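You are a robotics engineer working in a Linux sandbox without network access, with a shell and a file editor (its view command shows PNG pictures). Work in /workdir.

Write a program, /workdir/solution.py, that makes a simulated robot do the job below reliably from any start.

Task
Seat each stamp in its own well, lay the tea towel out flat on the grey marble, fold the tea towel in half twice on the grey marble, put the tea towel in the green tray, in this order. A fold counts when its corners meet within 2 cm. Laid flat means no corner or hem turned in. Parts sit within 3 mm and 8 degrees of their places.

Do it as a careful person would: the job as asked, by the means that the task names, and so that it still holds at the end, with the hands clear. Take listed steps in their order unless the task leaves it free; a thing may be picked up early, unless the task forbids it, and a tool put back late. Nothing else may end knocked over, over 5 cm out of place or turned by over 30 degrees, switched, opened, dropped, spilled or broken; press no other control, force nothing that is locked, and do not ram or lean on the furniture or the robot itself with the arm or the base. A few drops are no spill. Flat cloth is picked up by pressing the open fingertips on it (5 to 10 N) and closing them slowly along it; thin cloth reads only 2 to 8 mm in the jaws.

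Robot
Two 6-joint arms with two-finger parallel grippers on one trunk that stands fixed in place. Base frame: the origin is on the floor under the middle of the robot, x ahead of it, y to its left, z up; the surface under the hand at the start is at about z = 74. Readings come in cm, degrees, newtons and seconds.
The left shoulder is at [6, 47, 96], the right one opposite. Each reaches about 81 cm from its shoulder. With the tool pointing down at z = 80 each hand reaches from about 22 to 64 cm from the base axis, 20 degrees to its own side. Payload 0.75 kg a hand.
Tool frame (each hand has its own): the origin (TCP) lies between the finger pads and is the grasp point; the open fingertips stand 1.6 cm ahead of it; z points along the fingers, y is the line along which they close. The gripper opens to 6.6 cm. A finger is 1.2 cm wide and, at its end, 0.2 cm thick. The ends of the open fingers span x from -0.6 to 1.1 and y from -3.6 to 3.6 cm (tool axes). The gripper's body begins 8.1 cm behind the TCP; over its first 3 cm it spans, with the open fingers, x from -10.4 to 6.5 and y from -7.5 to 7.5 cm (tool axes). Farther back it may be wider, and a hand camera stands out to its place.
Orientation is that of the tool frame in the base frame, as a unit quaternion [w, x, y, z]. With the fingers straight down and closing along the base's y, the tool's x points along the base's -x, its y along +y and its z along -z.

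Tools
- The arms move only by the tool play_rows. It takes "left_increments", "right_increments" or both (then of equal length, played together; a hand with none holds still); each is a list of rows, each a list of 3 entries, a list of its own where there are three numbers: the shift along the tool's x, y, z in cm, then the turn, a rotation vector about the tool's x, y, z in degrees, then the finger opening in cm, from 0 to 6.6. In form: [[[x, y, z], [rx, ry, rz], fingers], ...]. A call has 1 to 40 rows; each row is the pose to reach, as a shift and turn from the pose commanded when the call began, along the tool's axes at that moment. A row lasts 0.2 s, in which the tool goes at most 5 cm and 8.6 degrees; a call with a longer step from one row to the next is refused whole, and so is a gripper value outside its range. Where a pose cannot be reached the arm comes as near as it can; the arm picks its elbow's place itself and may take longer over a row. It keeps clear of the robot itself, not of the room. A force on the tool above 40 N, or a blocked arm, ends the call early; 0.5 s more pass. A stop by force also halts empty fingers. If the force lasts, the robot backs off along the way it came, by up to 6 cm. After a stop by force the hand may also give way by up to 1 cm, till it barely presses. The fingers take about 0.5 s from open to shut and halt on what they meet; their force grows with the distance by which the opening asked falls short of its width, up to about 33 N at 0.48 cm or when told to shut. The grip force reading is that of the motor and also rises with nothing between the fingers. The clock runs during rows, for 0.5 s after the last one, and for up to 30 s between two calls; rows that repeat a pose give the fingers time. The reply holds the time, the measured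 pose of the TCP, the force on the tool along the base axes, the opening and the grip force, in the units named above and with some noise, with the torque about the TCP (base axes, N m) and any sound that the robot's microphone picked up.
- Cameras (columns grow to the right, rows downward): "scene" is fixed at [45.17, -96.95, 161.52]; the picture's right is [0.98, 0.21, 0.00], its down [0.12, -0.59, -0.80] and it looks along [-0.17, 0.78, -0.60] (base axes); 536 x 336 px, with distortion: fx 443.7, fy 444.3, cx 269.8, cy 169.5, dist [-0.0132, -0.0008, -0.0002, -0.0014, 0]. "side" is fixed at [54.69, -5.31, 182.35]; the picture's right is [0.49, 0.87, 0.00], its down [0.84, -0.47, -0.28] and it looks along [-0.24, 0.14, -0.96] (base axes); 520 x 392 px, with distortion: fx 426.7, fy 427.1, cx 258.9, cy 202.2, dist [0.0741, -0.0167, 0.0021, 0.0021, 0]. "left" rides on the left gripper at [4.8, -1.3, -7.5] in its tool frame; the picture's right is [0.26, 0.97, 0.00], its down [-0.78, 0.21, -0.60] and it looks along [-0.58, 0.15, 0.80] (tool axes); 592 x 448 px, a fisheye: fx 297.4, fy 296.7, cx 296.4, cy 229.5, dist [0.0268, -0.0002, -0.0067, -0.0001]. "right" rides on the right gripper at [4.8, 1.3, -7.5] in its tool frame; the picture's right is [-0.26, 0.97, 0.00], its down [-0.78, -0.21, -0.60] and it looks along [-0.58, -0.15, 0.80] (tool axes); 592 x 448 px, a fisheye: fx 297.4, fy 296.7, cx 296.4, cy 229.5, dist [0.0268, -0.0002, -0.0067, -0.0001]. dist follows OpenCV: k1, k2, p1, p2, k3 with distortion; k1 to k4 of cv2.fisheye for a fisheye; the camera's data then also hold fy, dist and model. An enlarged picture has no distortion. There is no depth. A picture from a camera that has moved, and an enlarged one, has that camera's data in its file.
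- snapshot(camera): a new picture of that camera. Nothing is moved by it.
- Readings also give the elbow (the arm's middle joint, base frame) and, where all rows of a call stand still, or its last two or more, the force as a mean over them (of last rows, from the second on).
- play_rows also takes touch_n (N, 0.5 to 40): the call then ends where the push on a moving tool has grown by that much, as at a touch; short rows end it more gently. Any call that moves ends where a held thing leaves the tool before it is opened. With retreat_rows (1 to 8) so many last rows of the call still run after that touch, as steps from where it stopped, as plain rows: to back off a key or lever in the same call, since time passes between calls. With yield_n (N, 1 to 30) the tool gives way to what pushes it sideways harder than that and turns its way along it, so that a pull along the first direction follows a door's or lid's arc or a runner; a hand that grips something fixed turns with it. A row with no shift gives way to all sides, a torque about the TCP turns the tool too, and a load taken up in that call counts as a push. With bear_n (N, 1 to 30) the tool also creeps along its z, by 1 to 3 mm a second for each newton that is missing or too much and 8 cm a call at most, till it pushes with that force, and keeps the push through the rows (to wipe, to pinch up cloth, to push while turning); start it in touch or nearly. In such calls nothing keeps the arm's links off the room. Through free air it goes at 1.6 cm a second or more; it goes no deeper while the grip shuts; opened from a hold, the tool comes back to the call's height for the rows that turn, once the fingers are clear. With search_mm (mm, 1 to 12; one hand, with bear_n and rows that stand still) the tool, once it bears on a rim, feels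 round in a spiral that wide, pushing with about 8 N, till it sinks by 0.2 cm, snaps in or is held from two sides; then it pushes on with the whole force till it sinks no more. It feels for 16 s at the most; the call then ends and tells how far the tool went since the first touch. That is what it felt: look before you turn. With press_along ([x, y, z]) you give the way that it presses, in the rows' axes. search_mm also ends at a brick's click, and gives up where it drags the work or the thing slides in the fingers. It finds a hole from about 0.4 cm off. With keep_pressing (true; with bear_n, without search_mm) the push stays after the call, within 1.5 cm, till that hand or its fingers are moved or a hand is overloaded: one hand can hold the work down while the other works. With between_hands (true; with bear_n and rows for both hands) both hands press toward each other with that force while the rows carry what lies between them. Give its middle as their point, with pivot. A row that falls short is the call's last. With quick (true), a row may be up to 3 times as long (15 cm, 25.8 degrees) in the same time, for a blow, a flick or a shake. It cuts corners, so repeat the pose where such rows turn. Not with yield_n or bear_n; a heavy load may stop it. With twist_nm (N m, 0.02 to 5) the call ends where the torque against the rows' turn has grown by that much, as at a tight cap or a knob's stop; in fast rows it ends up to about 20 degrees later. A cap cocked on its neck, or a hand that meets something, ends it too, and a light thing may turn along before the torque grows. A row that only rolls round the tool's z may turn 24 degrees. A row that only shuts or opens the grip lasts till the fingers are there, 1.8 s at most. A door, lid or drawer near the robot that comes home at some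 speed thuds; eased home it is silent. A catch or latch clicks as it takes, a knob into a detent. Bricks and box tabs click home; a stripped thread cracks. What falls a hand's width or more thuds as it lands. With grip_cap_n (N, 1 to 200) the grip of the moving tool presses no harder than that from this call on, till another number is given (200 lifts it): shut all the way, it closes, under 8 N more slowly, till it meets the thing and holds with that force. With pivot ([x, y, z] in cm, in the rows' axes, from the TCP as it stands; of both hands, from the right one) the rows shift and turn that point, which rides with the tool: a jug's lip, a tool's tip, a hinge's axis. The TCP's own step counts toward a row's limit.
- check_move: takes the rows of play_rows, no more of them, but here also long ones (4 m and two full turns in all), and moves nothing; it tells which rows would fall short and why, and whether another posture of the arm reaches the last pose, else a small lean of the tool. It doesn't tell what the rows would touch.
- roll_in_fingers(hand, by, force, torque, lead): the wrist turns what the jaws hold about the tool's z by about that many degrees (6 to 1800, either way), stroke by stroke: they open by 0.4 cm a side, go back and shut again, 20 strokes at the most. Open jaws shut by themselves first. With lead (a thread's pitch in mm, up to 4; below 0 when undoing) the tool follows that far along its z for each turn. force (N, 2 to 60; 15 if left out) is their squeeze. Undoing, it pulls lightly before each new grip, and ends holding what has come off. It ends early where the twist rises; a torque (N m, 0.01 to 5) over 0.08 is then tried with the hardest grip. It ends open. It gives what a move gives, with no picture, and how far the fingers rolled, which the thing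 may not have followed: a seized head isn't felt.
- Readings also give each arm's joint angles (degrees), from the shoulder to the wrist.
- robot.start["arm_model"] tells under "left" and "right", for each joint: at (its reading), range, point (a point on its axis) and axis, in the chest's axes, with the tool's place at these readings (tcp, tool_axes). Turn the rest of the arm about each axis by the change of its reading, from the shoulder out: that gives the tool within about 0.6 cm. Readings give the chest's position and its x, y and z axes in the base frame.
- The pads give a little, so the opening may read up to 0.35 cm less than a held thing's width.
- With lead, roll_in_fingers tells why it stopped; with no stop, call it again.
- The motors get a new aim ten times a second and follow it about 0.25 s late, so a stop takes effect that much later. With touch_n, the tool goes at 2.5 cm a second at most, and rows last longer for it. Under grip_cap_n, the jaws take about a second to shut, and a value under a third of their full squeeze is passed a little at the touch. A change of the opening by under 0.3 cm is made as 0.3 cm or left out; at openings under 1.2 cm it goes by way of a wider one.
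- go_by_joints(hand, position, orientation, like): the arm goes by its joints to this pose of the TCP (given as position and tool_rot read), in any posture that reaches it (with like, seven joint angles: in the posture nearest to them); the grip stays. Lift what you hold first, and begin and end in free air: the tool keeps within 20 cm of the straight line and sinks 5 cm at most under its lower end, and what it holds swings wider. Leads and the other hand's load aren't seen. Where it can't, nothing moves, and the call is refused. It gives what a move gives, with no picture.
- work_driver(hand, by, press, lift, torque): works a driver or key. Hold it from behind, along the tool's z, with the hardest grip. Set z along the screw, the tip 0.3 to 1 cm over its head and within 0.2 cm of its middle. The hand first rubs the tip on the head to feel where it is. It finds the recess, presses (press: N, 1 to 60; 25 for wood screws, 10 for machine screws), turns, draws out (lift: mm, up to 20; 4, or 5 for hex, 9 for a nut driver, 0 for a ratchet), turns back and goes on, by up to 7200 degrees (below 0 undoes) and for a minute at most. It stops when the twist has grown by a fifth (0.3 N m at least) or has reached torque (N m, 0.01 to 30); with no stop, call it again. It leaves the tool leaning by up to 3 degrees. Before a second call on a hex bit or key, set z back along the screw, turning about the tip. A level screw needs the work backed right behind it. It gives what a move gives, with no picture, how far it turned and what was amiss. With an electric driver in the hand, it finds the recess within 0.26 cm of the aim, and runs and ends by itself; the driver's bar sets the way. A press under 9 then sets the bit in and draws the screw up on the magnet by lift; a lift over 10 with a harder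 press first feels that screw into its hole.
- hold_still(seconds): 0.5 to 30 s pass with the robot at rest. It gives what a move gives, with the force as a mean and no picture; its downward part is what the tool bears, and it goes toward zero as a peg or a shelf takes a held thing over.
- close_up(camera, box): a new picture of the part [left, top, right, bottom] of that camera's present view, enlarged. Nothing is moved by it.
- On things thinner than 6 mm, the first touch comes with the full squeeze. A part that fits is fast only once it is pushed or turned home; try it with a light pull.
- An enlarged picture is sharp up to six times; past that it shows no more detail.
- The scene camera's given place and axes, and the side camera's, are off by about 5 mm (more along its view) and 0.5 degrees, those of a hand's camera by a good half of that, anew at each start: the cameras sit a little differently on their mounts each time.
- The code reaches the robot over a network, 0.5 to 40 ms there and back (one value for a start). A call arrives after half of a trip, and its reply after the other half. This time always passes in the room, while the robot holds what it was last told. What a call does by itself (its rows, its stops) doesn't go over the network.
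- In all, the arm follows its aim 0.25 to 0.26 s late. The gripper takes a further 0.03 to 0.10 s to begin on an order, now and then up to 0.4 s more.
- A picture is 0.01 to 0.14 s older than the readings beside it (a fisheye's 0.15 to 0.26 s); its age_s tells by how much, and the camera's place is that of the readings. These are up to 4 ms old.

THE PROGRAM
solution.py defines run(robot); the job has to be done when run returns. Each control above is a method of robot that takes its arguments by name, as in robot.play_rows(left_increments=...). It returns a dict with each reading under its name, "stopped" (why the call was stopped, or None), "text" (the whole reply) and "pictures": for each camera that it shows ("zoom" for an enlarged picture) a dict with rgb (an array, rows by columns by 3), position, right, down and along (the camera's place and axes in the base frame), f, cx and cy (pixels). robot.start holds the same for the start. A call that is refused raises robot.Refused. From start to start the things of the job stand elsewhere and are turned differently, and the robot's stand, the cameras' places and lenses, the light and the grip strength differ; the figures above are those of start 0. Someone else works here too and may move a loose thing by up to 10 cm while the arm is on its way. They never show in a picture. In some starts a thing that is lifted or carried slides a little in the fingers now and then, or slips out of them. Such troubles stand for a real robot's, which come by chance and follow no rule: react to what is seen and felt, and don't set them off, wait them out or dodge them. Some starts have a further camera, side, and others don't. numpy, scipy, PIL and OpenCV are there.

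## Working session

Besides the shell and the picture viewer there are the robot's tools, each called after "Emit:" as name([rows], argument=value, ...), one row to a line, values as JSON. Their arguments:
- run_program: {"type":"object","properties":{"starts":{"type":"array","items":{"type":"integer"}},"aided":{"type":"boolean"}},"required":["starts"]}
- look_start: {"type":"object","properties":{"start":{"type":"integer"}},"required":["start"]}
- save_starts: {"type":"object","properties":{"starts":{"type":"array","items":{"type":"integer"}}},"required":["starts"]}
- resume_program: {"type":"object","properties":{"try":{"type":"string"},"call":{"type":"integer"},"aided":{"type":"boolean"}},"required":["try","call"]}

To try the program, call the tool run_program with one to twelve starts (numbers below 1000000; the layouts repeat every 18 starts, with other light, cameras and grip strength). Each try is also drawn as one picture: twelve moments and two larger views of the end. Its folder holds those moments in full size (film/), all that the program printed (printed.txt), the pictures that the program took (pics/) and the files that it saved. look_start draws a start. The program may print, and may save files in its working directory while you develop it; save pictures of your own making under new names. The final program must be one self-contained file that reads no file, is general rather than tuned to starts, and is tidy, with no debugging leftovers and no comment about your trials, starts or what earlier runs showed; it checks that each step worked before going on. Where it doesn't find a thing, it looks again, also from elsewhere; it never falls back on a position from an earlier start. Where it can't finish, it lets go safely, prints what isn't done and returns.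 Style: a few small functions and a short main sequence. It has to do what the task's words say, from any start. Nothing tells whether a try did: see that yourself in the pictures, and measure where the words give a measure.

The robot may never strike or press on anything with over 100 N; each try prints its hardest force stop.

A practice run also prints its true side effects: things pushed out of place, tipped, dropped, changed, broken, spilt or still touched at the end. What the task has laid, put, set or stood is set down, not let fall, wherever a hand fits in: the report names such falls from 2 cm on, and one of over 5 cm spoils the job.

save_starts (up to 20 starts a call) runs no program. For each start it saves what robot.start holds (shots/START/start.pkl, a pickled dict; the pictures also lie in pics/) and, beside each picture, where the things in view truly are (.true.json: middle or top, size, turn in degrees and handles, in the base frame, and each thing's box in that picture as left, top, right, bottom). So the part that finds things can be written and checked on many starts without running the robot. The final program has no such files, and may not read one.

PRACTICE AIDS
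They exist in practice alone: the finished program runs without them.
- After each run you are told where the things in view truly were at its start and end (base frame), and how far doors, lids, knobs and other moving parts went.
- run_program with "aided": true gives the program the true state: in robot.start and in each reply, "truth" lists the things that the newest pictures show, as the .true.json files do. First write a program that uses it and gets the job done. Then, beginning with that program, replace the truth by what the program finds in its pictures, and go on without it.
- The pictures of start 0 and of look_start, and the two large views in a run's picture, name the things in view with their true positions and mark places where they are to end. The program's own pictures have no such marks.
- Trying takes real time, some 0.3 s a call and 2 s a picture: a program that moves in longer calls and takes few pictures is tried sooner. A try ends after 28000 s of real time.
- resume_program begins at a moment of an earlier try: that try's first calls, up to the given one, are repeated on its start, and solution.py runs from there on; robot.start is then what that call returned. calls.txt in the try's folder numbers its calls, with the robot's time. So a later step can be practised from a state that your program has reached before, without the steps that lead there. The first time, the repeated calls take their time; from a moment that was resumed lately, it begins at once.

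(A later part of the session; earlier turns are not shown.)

```bash
cd /workdir; ls runs | tail -14; cat dev/src/g_run.py; cat dev/src/e_cloth.py
```

```text
084_start230
084_start233
085_start122
085_start130
085_start131
085_start132
085_start133
085_start137
085_start138
085_start150
085_start217
085_start224
085_start230
085_start233
# ---------------------------------------------------------------- the job

NEAT = {"first": 1.4, "second": 1.27}  # by how much a well folded towel may differ from a rectangle of its size


def fold_and_put_away(arms, site):
    """One go at the towel, from however it lies; gives what is then still amiss."""
    amiss = []

    def check(folded, size, fold):
        misfit = folded.misfit(*size)
        if misfit > NEAT[fold] and arms.read["time"] < PATIENCE:
            unfold(arms, site, folded, facing)
            raise Trouble(f"the {fold} fold came out crooked")
        amiss.extend([f"a neat {fold} fold"] * int(misfit > NEAT[fold]))
    half, facing, hem = fold_across(arms, site, spread(arms, site))
    check(half, (WIDTH, LENGTH / 2), "first")
    packet = fold_along(arms, site, half, facing, hem)
    check(packet, (LENGTH / 2, WIDTH / 2), "second")
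    put_in_tray(arms, site, packet)
    return amiss


def put_towel_away(arms):
    """Spread the towel, fold it and lay it in the tray, anew if a step fails; gives what is not done."""
    site = Site(arms)
    while True:
        try:
            return fold_and_put_away(arms, site)
        except (Trouble, ValueError, arms.robot.Refused) as trouble:
            print(f"{trouble}; starting anew")
            set_down(arms, site)
        if arms.read["time"] > LAST_ROUND:
            return ["the towel"]


def run(robot):
    arms, stamps, towel = Arms(robot), ["the stamps"], ["the towel"]
    try:
        calibrate(arms)
        stamps = [f"the {name} stamp" for name in seat_stamps(arms)]
        towel = put_towel_away(arms)
    except (Trouble, robot.Refused) as trouble:
        print(trouble)
    for hand in HANDS:
        arms.fingers(hand, OPEN, OPEN)
        arms.park(hand)
    print("not done: " + ", ".join(stamps + towel) if stamps + towel else "done")
# ---------------------------------------------------------------- handling cloth

TIPS = vec(0.25, 0, FINGERTIP)
INWARD = {"left": -90, "right": 90}
INSET = 1.2
OVER_BODY = 11
BLUE_LENGTH = LENGTH - WHITE_STRIPE
SPAN = BLUE_LENGTH - 2 * INSET
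PATIENCE = 1000  # seconds within which an untidy result is done anew
LAST_ROUND = 1300  # seconds within which another go at spreading is begun


def box(middle, half):
    return np.array([at(middle + np.multiply(half, signs), TABLE) for signs in itertools.product((-1, 0, 1), repeat=2)])


def out_of_view(arms, hand, pose, points):
    """By how many pixels points would lie outside of the picture or behind the fingertips, with the tool at this pose."""
    camera = carried(arms.camera(hand), arms.pose(hand), pose)
    tips = project(camera, pose[0] + pose[1].apply([[1.1, -3.3, FINGERTIP], [1.1, 3.3, FINGERTIP]]))
    spots = project(camera, points)
    return max(0, -3 * spots.min(), (spots[:, 1] - np.polyval(np.polyfit(*tips.T, 1), spots[:, 0])).max())


def overlook(arms, hand, points, yaw=0):
    """A picture of these points, from as low and as nearly overhead as will show them best."""
    centre, yaw, views = points.mean(0)[:2], yaw + 15 * SIGN[hand], []
    for height, back in itertools.product(range(87, 130, 5), range(-2, 24, 3)):
        place = at(centre - back * way(yaw) - max(height - 93, 0) / 2.5 * way(heading(hand, centre)), height)
        turn = upright(hand, place, yaw)
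        if room(hand, place, turn) >= 5 and place[0] > 10:
            views.append((out_of_view(arms, hand, (place, turn), points), place, turn))
            if views[-1][0] == 0:
                break
    if not views:
        raise Trouble("there is no place to look from")
    arms.fingers(hand, OPEN)
    arms.jump(hand, *min(views, key=lambda view: view[0])[1:])
    return arms.look(hand, points)


def find_tray(arms, near):
    for offset in ((0, 0), (0, 0), (0, 14), (0, -16), (0, -32)):
        seen = see_tray(overlook(arms, "left", box(near + offset, TRAY / 2 + 3), -90))
        if seen and np.abs(seen[1] - TRAY).max() < 1.5:
            return seen[0], seen[2]
        near = seen[0] if seen else near
    raise Trouble("the green tray was not found")


class Site:
    """Where the marble and the tray are, and the stretch of marble that the tray leaves free."""

    def __init__(self, arms):
        arms.park("right")
        sightings = []
        for y in (15, 30, 0, -15):
            sightings.append(see_marble(overlook(arms, "left", box(vec(41, y), MARBLE / 2 + 2))))
            self.marble, contrast = max(sightings, key=lambda seen: seen[1])
            if contrast > 0.12:
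                break
        self.tray, self.tray_turn = find_tray(arms, self.marble + [0, 32])
        self.edge = self.marble[0] - MARBLE[0] / 2 - 2
        self.low = self.marble[1] - MARBLE[1] / 2
        rim = placed(box(vec(0, 0), TRAY / 2 - [1, 0]), np.r_[self.tray, 0, self.tray_turn, 0, 0])[:, 1].min()
        self.middle = min(self.low + LENGTH / 2 + 1.3, (self.low + rim) / 2)

    def off_tray(self, places):
        """How far outside of the tray's rim places are."""
        return (np.abs((places - self.tray) @ np.transpose([way(self.tray_turn), way(self.tray_turn + 90)])) - TRAY / 2).max(-1)

    def is_open(self, spot):
        """Whether the fingers can come down on the worktop here."""
        return spot[0] > self.edge + 5.6 and spot[1] > self.low + 0.3 and self.off_tray(spot) > 1


def survey(arms, site, beyond=2):
    """The towel as it lies on the marble, and up to some cm beyond that on the board."""
    if not holds_cloth(arms, "right"):
        arms.park("right")
    pictures = [overlook(arms, "left", box(site.marble + [side * 10.5, -beyond / 2], (10.5, (MARBLE[1] + beyond) / 2 + 1))) for side in (-1, 1)]
    return Towel(pictures, site.marble - MARBLE / 2 - [6, beyond], site.marble + MARBLE / 2 + 6)


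def tips_at(hand, point, yaw=None, lean=0, toward=None):
    """The stop of a path that has the fingertips at a point."""
    turn = upright(hand, point + [0, 0, FINGERTIP], yaw, lean, toward)
    return point - turn.apply(TIPS), turn, None


def tips_of(pose):
    return pose[0] + pose[1].apply(TIPS)


def yaw_of(turn):
    """The yaw that a tool would have if it were set upright."""
    x, y, _, _ = turn.as_quat()
    return wrap(2 * np.degrees(np.arctan2(-x, y)))


def lean_of(turn):
    return np.degrees(np.arccos(min(-turn.apply([0, 0, 1])[2], 1)))


def carry(arms, paths, step=2.0, **options):
    """Follow paths with cloth in the hands."""
    if not arms.follow(paths, step, **options):
        raise Trouble("the arms were held up")
    if not all(holds_cloth(arms, hand) for hand in paths):
        raise Trouble("the towel slipped out of the fingers")


def holds_cloth(arms, hand):
    return arms.grip[hand] == 0 and arms.gap(hand) > 0.07


def pinch_turn(hand, spot, yaw, towards, least=0, most=40):
    """The most upright turn, leaning toward one of these bearings, with which the fingertips reach a spot."""
    turns = (tool(yaw, lean, toward) for lean in np.arange(least, most + 1, 2) for toward in towards)
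    return next((turn for turn in turns if room(hand, at(spot, TABLE) - turn.apply(TIPS), turn) >= 4), None)


def come_down(arms, hand, spot, turn, width, astride=0):
    """Bring the open fingertips just over a spot. Unless they are to stand astride something so many cm high,
    they come down shut and open at the bottom, which pushes overhanging folds aside."""
    point = at(spot - 0.3 * way(heading(hand, spot)), TABLE + 0.6 + astride) - turn.apply(TIPS)
    over = point + [0, 0, 5]
    high = at(over, max(arms.goal(hand)[0][2], over[2]))
    coming = turn if room(hand, high, turn) >= 3 else upright(hand, high, yaw_of(turn))
    arms.follow({hand: [(high, coming, width if astride else 0.6), (over, turn, None)]})
    if not arms.sink(hand, point, 1.3 + astride):
        raise Trouble("the fingers met something beside the towel")
    arms.fingers(hand, width, width)


def levelled(arms, hand):
    """Motor angles that roll the hand until its fingertips stand equally low."""
    point, turn = arms.motor_pose(hand)
    return inverse(hand, point, turn * Rot.from_rotvec([arms.pose(hand)[1].apply([0, 1, 0])[2], 0, 0]), arms.sent[hand])


def pinch(arms, hands, force, wait=5):
    """Press the open fingertips evenly on the cloth, and close them along it."""
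    press = dict(bear_n=force, press_along=unit(sum(arms.goal(hand)[1].inv().apply([0, 0, -1]) for hand in hands)).tolist())
    arms.send({hand: [np.r_[arms.sent[hand], arms.grip[hand]]] * wait for hand in hands}, **press)
    for _ in range(3):
        if all(abs(arms.pose(hand)[1].apply([0, 1, 0])[2]) < 0.003 for hand in hands):
            break
        arms.send({hand: [np.r_[levelled(arms, hand), arms.grip[hand]]] * 2 for hand in hands}, **press)
    for _ in range(3):
        if arms.send({hand: [np.r_[arms.sent[hand], share * arms.gap(hand)] for share in (0.67, 0.33, 0, 0)] for hand in hands}, **press):
            break
    arms.grip.update(dict.fromkeys(hands, 0))


def lift(arms, hands, by=3):
    """Raise the pinched cloth a little. False if a hand comes up empty."""
    arms.follow({hand: [(arms.goal(hand)[0] + [0, 0, by], None, None)] for hand in hands}, step=1)
    for hand in HANDS:
        arms.recover_aim(hand)
    return all(holds_cloth(arms, hand) for hand in hands)


def pick_up(arms, hand, spot, turn, width, astride=0):
    """Pinch the cloth at a spot and lift it. False if the hand comes up empty."""
    come_down(arms, hand, spot, turn, width, astride)
    pinch(arms, [hand], min(2 * width, 10), 5 + round(4 * astride))
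    return lift(arms, [hand])


def slide(arms, hand, spot, shift):
    """Press on the towel with shut fingers, and draw it a little way along."""
    start, stop = at(spot, TABLE - 0.2), at(spot + shift, TABLE - 0.2)
    arms.park(OTHER[hand])
    arms.fingers(hand, 0)
    arms.jump(hand, *tips_at(hand, start + [0, 0, 10])[:2])
    arms.follow({hand: [tips_at(hand, point) for point in (start + [0, 0, 2], start, stop, stop + [0, 0, 3])]}, step=1.2)
    arms.follow({hand: [(*tips_at(hand, stop + [0, 0, 12])[:2], OPEN)]})


def let_go(arms, *hands, ahead=(0, 0)):
    """Open the fingers and draw them off the cloth, over the edge that they held."""
    def stop(hand, by, lean):
        return tips_at(hand, tips_of(arms.goal(hand)) + by, yaw_of(arms.goal(hand)[1]), lean)[:2]
    arms.follow({hand: [(None, None, 2.0)] * 3 + [(*stop(hand, at(ahead, 1.2), lean_of(arms.goal(hand)[1])), None)] for hand in hands}, step=0.8)
    arms.follow({hand: [(*stop(hand, vec(0, -3 * SIGN[hand], 8), 10), OPEN)] for hand in hands})


def set_down(arms, site):
    """Lay whatever the hands still hold on the marble, and open them. The left hand alone draws it out, so that a corner trails."""
    holding = [hand for hand in HANDS if holds_cloth(arms, hand)]
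    for hand in HANDS:
        if hand not in holding:
            arms.follow({hand: [(None, None, 3.0), (at(arms.goal(hand)[0], max(arms.goal(hand)[0][2], 88)), None, OPEN)]})
            arms.park(hand)
    places = {"left": vec(38, site.middle + 8), "right": vec(34, site.low + 10)}
    paths = {hand: [at(places[hand], TABLE + z) for z in (26, 5)] for hand in holding}
    if holding == ["left"]:
        start, end = vec(site.edge + 8, max(site.low + 6, -9)), vec(site.edge + 34, site.middle + 11)
        paths["left"] = [at(start, TABLE + 28), at(start, TABLE + 13), at((start + end) / 2, TABLE + 7), at(end, TABLE + 3.5)]
    if holding:
        arms.follow({hand: [tips_at(hand, point, INWARD[hand]) for point in path] for hand, path in paths.items()})
        let_go(arms, *holding)


# ---------------------------------------------------------------- spreading the towel

def long_hem_grip(corner, width):
    """Spot and yaw for fingers that close across the long hem at a corner."""
    return corner.place + INSET * corner.along + (width / 2 - 0.5) * corner.across, bearing(corner.along)


def short_hem_grip(corner, width):
    """The same across the short hem, which needs only a narrow strip to lie free."""
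    return corner.place + (width / 2 - 0.7) * corner.along + 0.95 * corner.across, bearing(corner.across) - 10


def reach_for(site, hand, spot, yaw):
    """Spot and turn for a pinch; None if that is out of reach."""
    yaw = heading(hand, spot) + np.clip(wrap(yaw - heading(hand, spot)), -167, 167)
    turn = pinch_turn(hand, spot, yaw, [yaw, yaw + 180])
    return (spot, turn) if turn is not None and site.is_open(spot) else None


def take_corner(arms, site, hand, near, reach, suits, grip=long_hem_grip, senses=(1, -1)):
    """Pick up the best corner that a close look shows within some cm of a place; gives it, or None."""
    for width in (3.4 if grip is short_hem_grip else 3.9, 4.4, 5.0):
        for _ in range(3):
            picture = view_from_above(arms, hand, near, 89 + reach / 2, 0, box(near, reach + 6))
            corners = [c for c in Towel([picture], near - reach - 8, near + reach + 8).corners(senses)
                       if c.score > 0.4 and norm(c.place - near) < reach and suits(c) and reach_for(site, hand, *grip(c, width))]
            if not corners:
                return None
            corner, centred = corners[0], norm(corners[0].place - near) < 4
            near, reach = corner.place, 5
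            if centred:
                break
        if pick_up(arms, hand, *reach_for(site, hand, *grip(corner, width)), width) and arms.gap(hand) > 0.135:
            return corner
        arms.fingers(hand, OPEN)
    return None


def take_first_corner(arms, site, towel):
    """Pick the towel up with the left hand by a corner from which the short hem runs to the left of the long one."""
    def suits(corner):
        return corner.score > 0.47 and corner.sense > 0
    heaped = len(towel.places) < 0.35 * LENGTH * WIDTH * SCALE ** 2
    leads = [(1.1 if heaped else 0.6, towel.outline[site.off_tray(towel.outline).argmax()])]
    leads += [corner[:2] for corner in towel.corners() if suits(corner)]
    places = [place for _, place in sorted(leads, key=lambda lead: -lead[0]) if norm(place - SHOULDER["left"][:2]) < 70][:3]
    return any(take_corner(arms, site, "left", place, 7, suits, short_hem_grip, [1] if heaped else [1, -1]) for place in places)


def take_fold(arms, site, towel, hand, nearness, width=5.5, astride=1.4):
    """Pinch the towel as near to something as the hand can."""
    for spot in sorted(towel.inner(), key=nearness)[:300]:
        grip = site.off_tray(spot) > 3 and reach_for(site, hand, spot, heading(hand, spot))
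        if grip:
            arms.jump(hand, *tips_at(hand, at(spot, TABLE + 14))[:2])
            return pick_up(arms, hand, *grip, width, astride)
    return False


def pull_off_tray(arms, site, towel):
    """Hold the tray back with the left hand while the right hand draws the towel off its rim."""
    def distance(spot):
        return norm(spot - SHOULDER["right"][:2])
    spot = min(towel.inner(), key=distance)
    if distance(spot) > 65:
        slide(arms, "left", spot, (62 - distance(spot)) * way(heading("right", spot)))
        towel = survey(arms, site)
    arms.park("left")
    if not take_fold(arms, site, towel, "right", distance):
        raise Trouble("the towel could not be drawn off the tray")
    wall = at(site.tray + (TRAY[1] / 2 - 2.2) * way(site.tray_turn + 90), TRAY_FLOOR)
    arms.jump("left", *tips_at("left", wall + [0, 0, 10], site.tray_turn - 90)[:2])
    arms.follow({"left": [tips_at("left", wall + [0, 0, z], site.tray_turn - 90) for z in (3, 0.3)]}, step=1.2)
    arms.follow({"right": [tips_at("right", vec(site.edge + x, site.low + y, TABLE + 6)) for x, y in ((13, 5), (11, -14))]}, step=1.5)
    arms.shift("left", vec(0, 0, 12))
    site.tray, site.tray_turn = find_tray(arms, site.tray)
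    arms.park("left")
    carry(arms, {"right": [tips_at("right", vec(site.edge + x, site.low + y, TABLE + z)) for x, y, z in ((10, -4, 14), (18, 14, 12), (22, 9, 2))]})
    let_go(arms, "right")


def trail(arms, site):
    """The left hand lets the towel hang, and draws its lower end up over the worktop's edge; gives about where that end lies."""
    start = vec(site.edge - 2.5, np.clip(site.low + 3, -8, -2))
    here, turn = arms.goal("left")
    before = wrap(yaw_of(turn) - heading("left", here))

    def held(place, z, share=1):
        return tips_at("left", at(place, TABLE + z), heading("left", place) + (1 - share) * before - share * 42)
    arms.park("right")
    rise = [held(here, z, 0) for z in (22, 40) if TABLE + z > here[2]]
    carry(arms, {"left": rise + [held(start + [out, 0], 54, share) for out, share in ((12, 0), (5, 0.5), (0, 1))]}, step=3)
    arms.wait(1)
    carry(arms, {"left": [held(start + offset, z) for offset, z in (((0, 0), 45), ((12, 5.6), 42), ((34.5, 28), 31))]})
    return start + [13, 10]


def take_tip(arms, site, near):
    """The right hand pinches the towel a little inside of the tip that trails farthest behind the left hand."""
    for width in (3.4, 4.4, 5.4):
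        picture = view_from_above(arms, "right", near, 95, 0, box(near, 19))
        towel = Towel([picture], np.maximum(near - 21, [0, site.low - 0.5]), near + 21)
        near = towel.outline[norm(towel.outline - arms.goal("left")[0][:2]).argmax()]
        inward = unit(towel.places[norm(towel.places - near) < 8].mean(0) - near)
        grips = (reach_for(site, "right", spot, heading("right", spot)) for spot in near + np.outer((4.6, 6, 7.5), inward))
        grip = next(filter(None, grips), None)
        if grip and pick_up(arms, "right", *grip, width, astride=0.3):
            return
        arms.fingers("right", OPEN)
    raise Trouble("the trailing tip of the towel was not caught")


def stretch(arms, right, most, yaws):
    """Hang the towel between the hands and part them until it is taut; gives their distance then."""
    def apart(pose):
        return norm(tips_of(pose("left")) - tips_of(pose("right")))

    def halfway(hand):
        point, turn = arms.goal(hand)
        return tips_at(hand, at((point + ends[hand]) / 2, TABLE + 24), yaws[hand] + wrap(yaw_of(turn) - yaws[hand]) / 2)
    first = np.clip(apart(arms.pose) - 1, 26, most - 5)
    ends = {"right": right, "left": right + [0, first, 0]}
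    carry(arms, {hand: [halfway(hand), tips_at(hand, ends[hand], yaws[hand])] for hand in HANDS})
    lags = []
    for span in np.linspace(first, most, int((most - first) / 1.4) + 2)[1:]:
        carry(arms, {"left": [tips_at("left", right + [0, span, 0], yaws["left"])], "right": [(None, None, None)]})
        lags.append(span - apart(arms.pose))
        if lags[-1] > min(lags) + 0.8:
            break
    return apart(arms.pose)


def over_edge(depth, reach):
    """Distances from the worktop's edge, and heights, that draw cloth hanging so deep up over that edge."""
    return [(4, depth + 3), (-4, depth + 2), (-4, max(depth - 3.5, OVER_BODY)), (3, max(depth - 6, OVER_BODY)), (reach - 10, 4.4), (reach, 1.4)]


def carry_edge(arms, site, right, span, path, yaws, line=90, **options):
    """Take what is stretched between the hands along distances from the worktop's edge, heights and perhaps leans."""
    def stop(hand, x, z, lean=0):
        place = vec(site.edge + x, right) + span * way(line) * (hand == "left")
        return tips_at(hand, at(place, TABLE + max(z, 3.6 * (site.off_tray(place) < 2))), yaws[hand], lean)
    carry(arms, {hand: [stop(hand, *stage) for stage in path] for hand in HANDS}, **options)


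def lay_diagonal(arms, site):
    """Lay the towel down double along the diagonal from the corner that the left hand keeps; gives where that is."""
    take_tip(arms, site, trail(arms, site))
    right, yaws = site.low + 3, {"left": -60, "right": 90}
    span = stretch(arms, vec(site.edge + 8, right, TABLE + 33), 45.5, yaws) - 0.6
    carry_edge(arms, site, right, span, over_edge(23.5, 33.5), yaws)
    let_go(arms, "right")
    return tips_of(arms.goal("left"))[:2]


def take_long_edge(arms, site):
    """The right hand takes the other end of the long edge whose corner the left hand holds.
    False, with both hands empty, if that end does not come to lie on top."""
    def suits(corner):
        chord = kept - corner.place
        return corner.score > 0.48 and corner.sense < 0 and 36 < norm(chord) < 46 and corner.along @ unit(chord) > 0.8
    kept = lay_diagonal(arms, site)
    near = kept + 42 * way(-122)
    towel = Towel([overlook(arms, "right", box(near + [9, 6], 16), 30)], np.maximum(near - 12, [0, site.low - 0.5]), near + 28)
    tip = next(filter(suits, towel.corners()), None)
    on_top = tip and abs(towel.stripe_way(kept - [6, 24], tip.across, 5) @ tip.across) > 0.8
    if on_top and take_corner(arms, site, "right", tip.place, 5, suits):
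        return True
    let_go(arms, "left")
    return False


def long_edge(site, towel):
    """Two corners with a whole long edge between them, if the hands can reach them."""
    corners = [corner for corner in towel.corners() if corner.score > 0.6]
    edges = []
    for left, right in itertools.permutations(corners, 2):
        edge, chord = {"right": right, "left": left}, left.place - right.place
        if (abs(norm(chord) - BLUE_LENGTH) < 2.5 and chord[1] > 20 and min(right.along @ unit(chord), -left.along @ unit(chord)) > 0.9
                and right.sense != left.sense and all(reach_for(site, hand, *long_hem_grip(edge[hand], 3.9)) for hand in HANDS)):
            edges.append(edge)
    return max(edges, key=lambda edge: min(corner.score for corner in edge.values()), default=None)


def lay_flat(arms, site, outward, yaws):
    """Lay the towel down by the long edge that the hands hold, with the same face up as where they took it.
    Toward the robot that takes a brisk pull, so that the lower hem trails when it lands."""
    right = site.middle - LENGTH / 2 + INSET
    span = stretch(arms, vec(site.edge + (8 if outward else 30), right, TABLE + 33), SPAN + 0.3, yaws) - 0.6
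    if outward:
        carry_edge(arms, site, right, span, over_edge(26.5, 35), yaws)
    else:
        carry_edge(arms, site, right + 1.4, span, [(41, 33, 52)], yaws, step=1.2)
        arms.wait(1.5)
        carry_edge(arms, site, right + 1.4, span, [(35, 30, 42), (28.5, 25.5, 32), (22, 18, 20), (15.5, 9.5, 8)], yaws, step=14, quick=True)
        carry_edge(arms, site, site.low + 1.4, span, [(9.0, 1.5)], yaws, line=91.8)
    let_go(arms, *HANDS, ahead=(2 if outward else -1.5, 0))


def open_from_corner(arms, site):
    """Open the towel that the left hand holds at or near a corner."""
    if take_long_edge(arms, site):
        lay_flat(arms, site, False, {"left": -10, "right": 90})


def open_further(arms, site, towel):
    """Do what brings the towel nearer to lying flat."""
    edge = long_edge(site, towel)
    if edge:
        if not all(take_corner(arms, site, hand, corner.place, 4, lambda seen: seen.sense == corner.sense) for hand, corner in edge.items()):
            raise Trouble("the corners of the towel were not caught")
        lay_flat(arms, site, edge["right"].sense > 0, INWARD)
    elif take_first_corner(arms, site, towel) or take_fold(arms, site, towel, "left", lambda spot: -site.off_tray(spot)):
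        open_from_corner(arms, site)
    else:
        raise Trouble("the towel could not be picked up")


def spread(arms, site):
    """Lay the towel out flat; gives how it then lies."""
    on_tray = True
    while True:
        towel = survey(arms, site)
        if towel.misfit(BLUE_LENGTH, WIDTH) < (1.1 if arms.read["time"] < PATIENCE else 2.5):
            return towel
        if arms.read["time"] > LAST_ROUND:
            raise Trouble("the towel could not be laid flat")
        try:
            on_tray = on_tray and site.off_tray(towel.places).min() < -0.5
            (pull_off_tray if on_tray else open_further)(arms, site, towel)
        except Trouble as trouble:
            print(f"{trouble}; starting anew")
            set_down(arms, site)
```

```bash
cd /workdir; cat dev/src/f_fold.py; for s in 150 230 224; do echo "=== $s"; grep -v -E "come_down|pinch|lift|stretch|carry_edge|take_corner|take_long|let_go|find_tray|  tray|right band|trail" runs/085_start$s*/log.txt | sed -E 's/\[\[.*\]\]//' | cut -c1-170 | tail -45; done
```

```text
# ---------------------------------------------------------------- folding the towel

SCOOP_LEAN = 42


def ridge_turn(site, hand, spot, yaw, least=0):
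    """The turn with which a hand pinches up a ridge along a bearing, leaning clear of the robot's body; None if it cannot."""
    most = min(8.7 * (spot[0] - site.edge - 5.3), 40 if hand == "right" else 26)
    return pinch_turn(hand, spot, yaw, [yaw], min(least, most), most)


def far_turn(site, spot, yaw):
    """The same for the left hand, which may turn toward its own heading to reach farther."""
    return next((turn for less in range(0, 25, 4) if (turn := ridge_turn(site, "left", spot, yaw - less)) is not None), None)


def slant_for(site, spot, square, most):
    """The least yaw to the left of square to the hems with which the right hand can pinch at a spot, or else the greatest."""
    return next((square + slant for slant in range(9, most, 2) if ridge_turn(site, "right", spot, square + slant) is not None), square + most)


def take_line(arms, site, near, far, yaw, width, force):
    """Pinch up a ridge at both ends of a fold's line at once, and ease it off the marble."""
    ends, turns = {"left": far, "right": near}, {"left": far_turn(site, far, yaw)}
    if turns["left"] is not None:
        turns["right"] = ridge_turn(site, "right", near, yaw, max(lean_of(turns["left"]) - 6, 18))
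    if turns.get("right") is None:
        raise Trouble("the towel lies out of reach")
    for hand in sorted(HANDS, key=lambda hand: norm(arms.goal(hand)[0][:2] - ends[hand])):
        arms.jump(hand, *tips_at(hand, at(ends[hand] - 2 * SIGN[hand] * way(yaw), TABLE + 9), yaw, 12 * (hand == "right"))[:2])
    empty = HANDS[::-1]
    for opening in (width, min(width + 0.8, OPEN), min(width + 1.6, OPEN)):
        for hand in empty:
            point = at(ends[hand], TABLE + 0.75) - turns[hand].apply(TIPS)
            arms.move(hand, point + [0, 0, 3.5], turns[hand], opening)
            arms.lower_onto(hand, point, turns[hand], within=0.08)
        pinch(arms, empty, force, 6)
        lift(arms, empty, by=1.2)
        empty = [hand for hand in empty if not holds_cloth(arms, hand)]
        if not empty:
            return
    raise Trouble("the fingers did not catch the towel")


def on_middle(towel, spot, outward, hem):
    """The place on the towel's middle line, beside the white stripe nearest to a spot, just inside the hem that lies outward."""
    outward = towel.stripe_way(spot, outward)
    side = way(bearing(outward) + 90)
    beside = side * np.sign(side @ hem) * WHITE_STRIPE / 2
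    spot = towel.end_of(spot, outward) - 2.2 * outward
    return towel.white_stripe(spot - beside, side) + beside


def close_view(arms, hand, spot):
    return Towel([view_from_above(arms, hand, spot, 88, 0, box(spot, 8))], spot - 10, spot + 10)


def middle_line(towel, hem):
    """For each hand its end of the line across the towel's middle, as measured from the left edge."""
    middle = towel.places.mean(0)
    across = towel.stripe_way(middle, [1, 0])
    along = way(bearing(across) + 90)
    middle = towel.end_of(middle, along) - BLUE_LENGTH / 2 * along
    return {hand: on_middle(towel, middle - SIGN[hand] * 12 * across, -SIGN[hand] * across, hem * along) for hand in HANDS}


def tug(arms, site, towel, shift):
    """Swing the towel round by the near part of its right hem, which may then lie on the board."""
    _, far, near, _ = towel.quadrilateral()
    hem = unit(far - near)
    spot, yaw = near + 4.5 * hem + 1.5 * way(bearing(hem) + 90), bearing(hem) + 90
    grip = reach_for(site, "right", np.maximum(spot, [0, site.low + 1]), yaw)
    arms.park("left")
    arms.jump("right", *tips_at("right", at(spot, TABLE + 12), yaw)[:2])
    if not grip or not pick_up(arms, "right", *grip, 4.2, astride=0.3):
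        raise Trouble("the hem of the towel was not caught")
    stages = (0.3, 3.5), (0.9, 4.5), (1, 2.3)
    carry(arms, {"right": [tips_at("right", at(spot + share * shift, TABLE + z), yaw + 1.5 * share * norm(shift)) for share, z in stages]}, 1.2)
    let_go(arms, "right")


def bring_into_reach(arms, site, towel, hem):
    """Shift the flat towel as little as will let the right hand reach the near end of its middle line; gives that line's ends."""
    for _ in range(4):
        ends = middle_line(towel, hem)
        near, square = ends["right"], bearing(ends["left"] - ends["right"])
        shifts = [vec(max(site.edge + 8.5 - near[0], 0) * (by > 0), -by) for by in np.arange(0, 14, 0.5)]
        shift = next((shift for shift in shifts if slant_for(site, near + shift + [0, 0.6], square, 21) < square + 21), shifts[-1])
        if not shift.any():
            return ends
        if shift[1] < -4.5:
            tug(arms, site, towel, shift[1] * vec(-0.75, 0.9))
        else:
            slide(arms, "right", np.maximum(near - [0, 7], [site.edge + 7, site.low + 2]), shift - [0, 0.7])
        towel = survey(arms, site, 11)
    raise Trouble("the towel could not be brought into reach")


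def carry_line(arms, span, stages, lean=0, tilt=0, step=1.8, **options):
    """Take the line between the hands through stages of its middle, its bearing and its height.
    The hands lean from their shoulders, but the right one along the line if a tilt is given."""
    def stop(hand, middle, line, z):
        leaning = (tilt, line) if tilt and hand == "right" else (lean,)
        return tips_at(hand, at(middle - SIGN[hand] * span / 2 * way(line), TABLE + z), line, *leaning)
    carry(arms, {hand: [stop(hand, *stage) for stage in stages] for hand in HANDS}, step, **options)


def raise_line(arms, near, far, height, place, turned, lean=0, tilt=0):
    """Lift the towel by a line until it hangs double, and take that line to a place, turned to a bearing."""
    middle, line = (near + far) / 2, bearing(far - near)
    carry_line(arms, norm(far - near), [(middle, line, 6), (middle - [0, tilt / 9], line, height)], 0, tilt)
    carry_line(arms, norm(far - near), [((middle + place) / 2, (line + turned) / 2, height), (place, turned, height)], lean, tilt)


def lay_outward(arms, site, near, far, depth, lane, reach, tilt=0):
    """Hang the doubled towel before the worktop, and draw it up over the edge until its fold is so far from that."""
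    raise_line(arms, near, far, depth + 3.5, vec(site.edge + 10, lane), 90, 12, tilt)
    carry_line(arms, norm(far - near), [(vec(site.edge + x, lane), 90, z) for x, z in over_edge(depth, reach)], 12, tilt)
    let_go(arms, *HANDS, ahead=(2, 0))
    return vec(site.edge + reach - depth / 2 + 1, lane)


def lay_rightward(arms, site, near, far):
    """Lay the doubled towel down with a brisk pull from the left, so that its fold faces the right hand."""
    span, end = norm(far - near), max(site.low + 2.5, 1)
    x = site.edge + 7 + span / 2
    raise_line(arms, near, far, 23.5, vec(x, end + 24), 0)
    arms.wait(1.5)
    carry_line(arms, span, [(vec(x, end + y), 0, z) for y, z in ((19.5, 21.6), (14, 18.3), (8.5, 13), (3.5, 6.5))], step=14, quick=True)
    carry_line(arms, span, [(vec(x, end), 0, 1.4)])
    let_go(arms, *HANDS, ahead=(0, -1.5))
    return vec(x, end + 10)


def see_folded(arms, site, near, size, hand="left", yaw=0):
    arms.park(OTHER[hand])
    picture = overlook(arms, hand, box(near, np.divide(size, 2) + 2), yaw)
    return Towel([picture], np.maximum(near - 20, [0, site.low - 1]), near + 20, TABLE + 0.3)


def fold_across(arms, site, towel):
    """Bring the short edges of the flat towel together; gives how it then lies, and the way its fold faces.
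    Where the weave is skewed, the fold's line is turned against that."""
    hem, against = towel.hem_end(), np.interp(towel.skew(), (-1.2, 0), (0, 0.6))
    ends = bring_into_reach(arms, site, towel, hem)
    square = bearing(ends["left"] - ends["right"])
    for hand in HANDS:
        ends[hand] = on_middle(close_view(arms, hand, ends[hand]), ends[hand], -SIGN[hand] * way(square), hem * way(square + 90))
    near, line = ends["right"] + (0.3 + against) * way(square + 90), unit(ends["left"] - ends["right"])
    yaw = slant_for(site, near, square, 25)
    fars = ends["left"] + (0.65 - against) * way(square + 90) - np.outer(np.arange(0, 8, 0.5), line)
    far = next((far for far in fars if far_turn(site, far, yaw) is not None), fars[-1])
    take_line(arms, site, near, far, yaw, 3.4, 8)
    far = far + max(WIDTH - 3.8 - norm(ends["left"] - near), 0) * line
    lane = max(site.low + WIDTH / 2 + 2.4, 3)
    if lane < 10:
        middle, facing = lay_outward(arms, site, near, far, LENGTH / 2 - 1.2, lane, 26.5), 0
    else:
        middle, facing = lay_rightward(arms, site, near, far), -90
    return see_folded(arms, site, middle, (LENGTH / 2, WIDTH)[::1 if facing == 0 else -1]), facing, hem


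def second_line(arms, site, half, facing, hem):
    """The ends of the line across the doubled towel, whose fold faces along a bearing: at its hems and at that fold.
    The hand that is to pinch the hems finds their middle with its own camera."""
    a, b, c, d = half.quadrilateral(facing + 90)
    crest, hems = sorted([(a + b) / 2, (c + d) / 2], key=lambda spot: -spot @ way(facing))
    ahead = unit(unit(crest - hems) + way(bearing(half.stripe_way((crest + hems) / 2, way(facing + 90), 9)) - 90))
    spot, side = hems + (3 - (hem > 0)) * ahead, way(bearing(ahead) + (90 if facing == 0 else -90))
    view = see_folded(arms, site, spot, np.abs(WIDTH * side) + 4, "right" if facing == 0 else "left", facing)
    spot = (view.end_of(spot, side) + view.end_of(spot, -side)) / 2 + 0.12 * side
    return spot, spot + 17 * ahead


def fold_along(arms, site, half, facing, hem):
    """Fold the doubled towel once more, square to its first fold."""
    near, far = second_line(arms, site, half, facing, hem)[::1 if facing == 0 else -1]
    take_line(arms, site, near, far, bearing(far - near), 6.4, 10)
    lane = min(site.marble[1] - 3, 13)
    middle = lay_outward(arms, site, near, far - 0.3 * unit(far - near), WIDTH / 2 - 2.5, lane, 17.5, 18)
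    return see_folded(arms, site, middle, (WIDTH / 2, LENGTH / 2))


def unfold(arms, site, folded, facing):
    """Take the folded towel up by its top layer, at the near corner of its hems, and open it from there."""
    corner = folded.outline[(folded.outline @ [1, 1 if facing == 0 else -1]).argmin()]
    if (take_corner(arms, site, "left", corner, 4, lambda seen: seen.sense > 0, short_hem_grip, [1])
            or take_fold(arms, site, folded, "left", lambda spot: norm(spot - corner), 3.4, 0.3)):
        open_from_corner(arms, site)


def scooping(line, lean=SCOOP_LEAN):
    """The turn of the left hand that slants down toward a fold from along a bearing."""
    return tool(line - 90, lean, line + 180)


def scoop(arms, crest, line, depth, width=3.6):
    """Slide the lower finger of the slanting left hand under a fold, coming from along a bearing, and shut the fingers."""
    turn = scooping(line)
    lower = turn.apply(TIPS + [0, width / 2, 0])
    path = [(at(crest + out * way(line), TABLE + z) - lower, turn, width) for out, z in ((2, 8), (2, 1.5), (1.2, 0.2), (-depth, 0.2))]
    arms.jump("left", *path[0][:2])
    arms.follow({"left": path[:2]})
    arms.follow({"left": path[2:]}, step=0.5)
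    arms.follow({"left": [(arms.goal("left")[0] + share * 0.6 * turn.apply([0, width / 2, 0]), None, width * (1 - share))
                          for share in (0.25, 0.5, 0.75, 1, 1, 1)]})
    return lift(arms, ["left"], by=2)


def put_in_tray(arms, site, packet):
    """Draw the folded towel by the middle of its last fold round toward the tray, and over the rim into it."""
    site.tray, site.tray_turn = find_tray(arms, site.tray)
    middle, _, _, across = packet.frame()
    crest, line, ahead = packet.end_of(middle, across), bearing(across), site.tray_turn + 90
    skew = next((skew for skew in range(0, 60, 5) if room(
        "left", at(crest + 2 * way(line + skew), TABLE + 2) - scooping(line + skew).apply(TIPS), scooping(line + skew)) > 8), 60)
    if not any(scoop(arms, crest, line + skew, depth) for depth in (1.0, 1.8, 2.6)):
        raise Trouble("the folded towel was not caught")
    path = [(crest + [1.5, 2], 3, 12), (crest + [4, 8], 3, 42), (site.tray - 20 * way(ahead) + [1, 0], 4, ahead - 17)]
    path += [(site.tray + out * way(ahead), z, ahead - 4) for out, z in ((-10, 7), (0, 5), (6.7, 2.2))]
    turns = [scooping(toward + skew, lean) for (_, _, toward), lean in zip(path, [SCOOP_LEAN] * 5 + [25])]
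    carry(arms, {"left": [(at(place, TABLE + z) - turn.apply(TIPS), turn, None) for (place, z, _), turn in zip(path, turns)]}, 1.5)
    arms.follow({"left": [(None, None, 1.2)] * 3 + [(arms.goal("left")[0] - turns[-1].apply([0, 0, 6]), None, None)]}, step=1)
    stowed = Towel([overlook(arms, "left", box(site.tray, TRAY / 2 + 1), -90)], site.tray - 24, site.tray + 24, TRAY_FLOOR + 0.3)
    if np.mean(site.off_tray(stowed.places) < 0) < 0.8:
        raise Trouble("the towel did not go into the tray")
=== 150
mode stamps
[314s] stamps left []
[334s/539] survey sides [22.04 13.66 21.58 17.19] misfit 16.32 16.32 hem 1  0.22 top 79.7
[465s/1047] survey sides [43.26 31.19 42.17 30.72] misfit 0.76 12.38 hem 1  0.99 top 75.4
     skew -1.7
[476s/1062] slide right [29.22  6.01] [ 0.  -1.2]  0.98 top 75.1
[489s/1082] survey sides [43.07 31.07 42.59 31.09] misfit 0.68 12.3 hem 1  0.98 top 75.1
     line [28.9  12.43] [55.74 12.89] 15
[548s/1261] see_folded sides [31.28 20.73 31.18 20.53] misfit 1.31  0.5 top 75.3 MAX 31.9 01/23 0.3 0.9 03/12 31.0 31.7
     line [29.83  7.05] [46.82  7.74] 2
[600s/1420] see_folded sides [20.27 15.89 20.88 15.91] misfit 1.33  0.26 top 76.8 MAX 1.5 01/23 0.3 0.6 03/12 1.2 1.5
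    set_down  78.3 MAX 11.3 01/23 3.5 0.4 03/12 7.9 11.3
[681s/1703] survey sides [15.76 13.73 17.4  13.21] misfit 20.8 20.8 hem 1  0.17 top 78.3
the towel is not where it was expected; starting anew
    set_down  79.0 MAX 6.3 01/23 3.8 2.1 03/12 6.3 4.1
[757s/2016] survey sides [21.28 14.67 15.3  15.32] misfit 21.15 21.15 hem -1  0.19 top 79.0
time cap
=== 230
mode stamps
[310s] stamps left []
[329s/538] survey sides [24.1  11.13 24.61 10.83] misfit 14.9 14.38 hem -1  0.2 top 81.6
[432s/944] survey sides [49.16 14.4  23.98 31.18] misfit 14.48 14.48 hem 1  0.35 top 77.1
    set_down  78.9 MAX 14.5 01/23 14.5 4.5 03/12 12.8 11.2
[501s/1248] survey sides [19.26 13.48 26.14 12.67] misfit 18.11 18.11 hem 1  0.2 top 78.9
    set_down  78.6 MAX 23.1 01/23 2.6 16.8 03/12 23.1 8.0
[572s/1473] survey sides [25.81 15.82 16.55 15.3 ] misfit 20.19 20.19 hem 1  0.23 top 78.6
[666s/1819] survey sides [36.71 18.24 39.62 29.56] misfit 10.39 11.12 hem -1  0.52 top 77.5
time cap
=== 224
mode second
[65s/112] survey sides [23.91 12.16 21.53 14.13] misfit 16.36 16.36 hem 1  0.21 top 80.0
[204s/581] survey sides [43.58 30.92 42.45 30.77] misfit 0.67 12.17 hem 1  0.98 top 75.3
     skew -1.33
     line [28.8   3.47] [55.43  4.49] 10
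[254s/769] see_folded sides [30.78 20.53 31.31 20.9 ] misfit 1.34  0.5 top 75.4 MAX 31.6 01/23 0.9 0.8 03/12 31.0 31.6
     line [30.62  2.6 ] [47.62  2.9 ] 1
[313s/1016] see_folded sides [20.75 16.32 18.63 15.94] misfit 2.59  0.25 top 76.6 MAX 2.4 01/23 2.3 0.9 03/12 1.0 2.4
    set_down  79.2 MAX 22.6 01/23 11.3 1.7 03/12 21.2 13.0
[377s/1253] survey sides [19.34 13.17 16.99 16.68] misfit 19.85 19.85 hem 1  0.21 top 79.2
[472s/1515] survey sides [50.28 17.74 24.47 25.25] misfit 14.1 14.1 hem 1  0.48 top 77.6
[596s/1947] survey sides [43.69 30.67 41.87 31.17] misfit 1.06 12.36 hem 1  0.97 top 75.9
     skew -0.31
     line [28.11  3.56] [54.92  3.77] 10
[657s/2111] see_folded sides [30.45 20.61 31.35 20.63] misfit 1.42  0.5 top 76.0 MAX 31.5 01/23 1.5 1.0 03/12 31.1 31.3
the first fold came out crooked; starting anew
    set_down  79.6 MAX 48.6 01/23 42.8 38.9 03/12 27.2 13.6
[759s/2441] survey sides [44.13 11.6  43.54 28.24] misfit 14.31 10.11 hem 1  0.62 top 79.6
time cap
```

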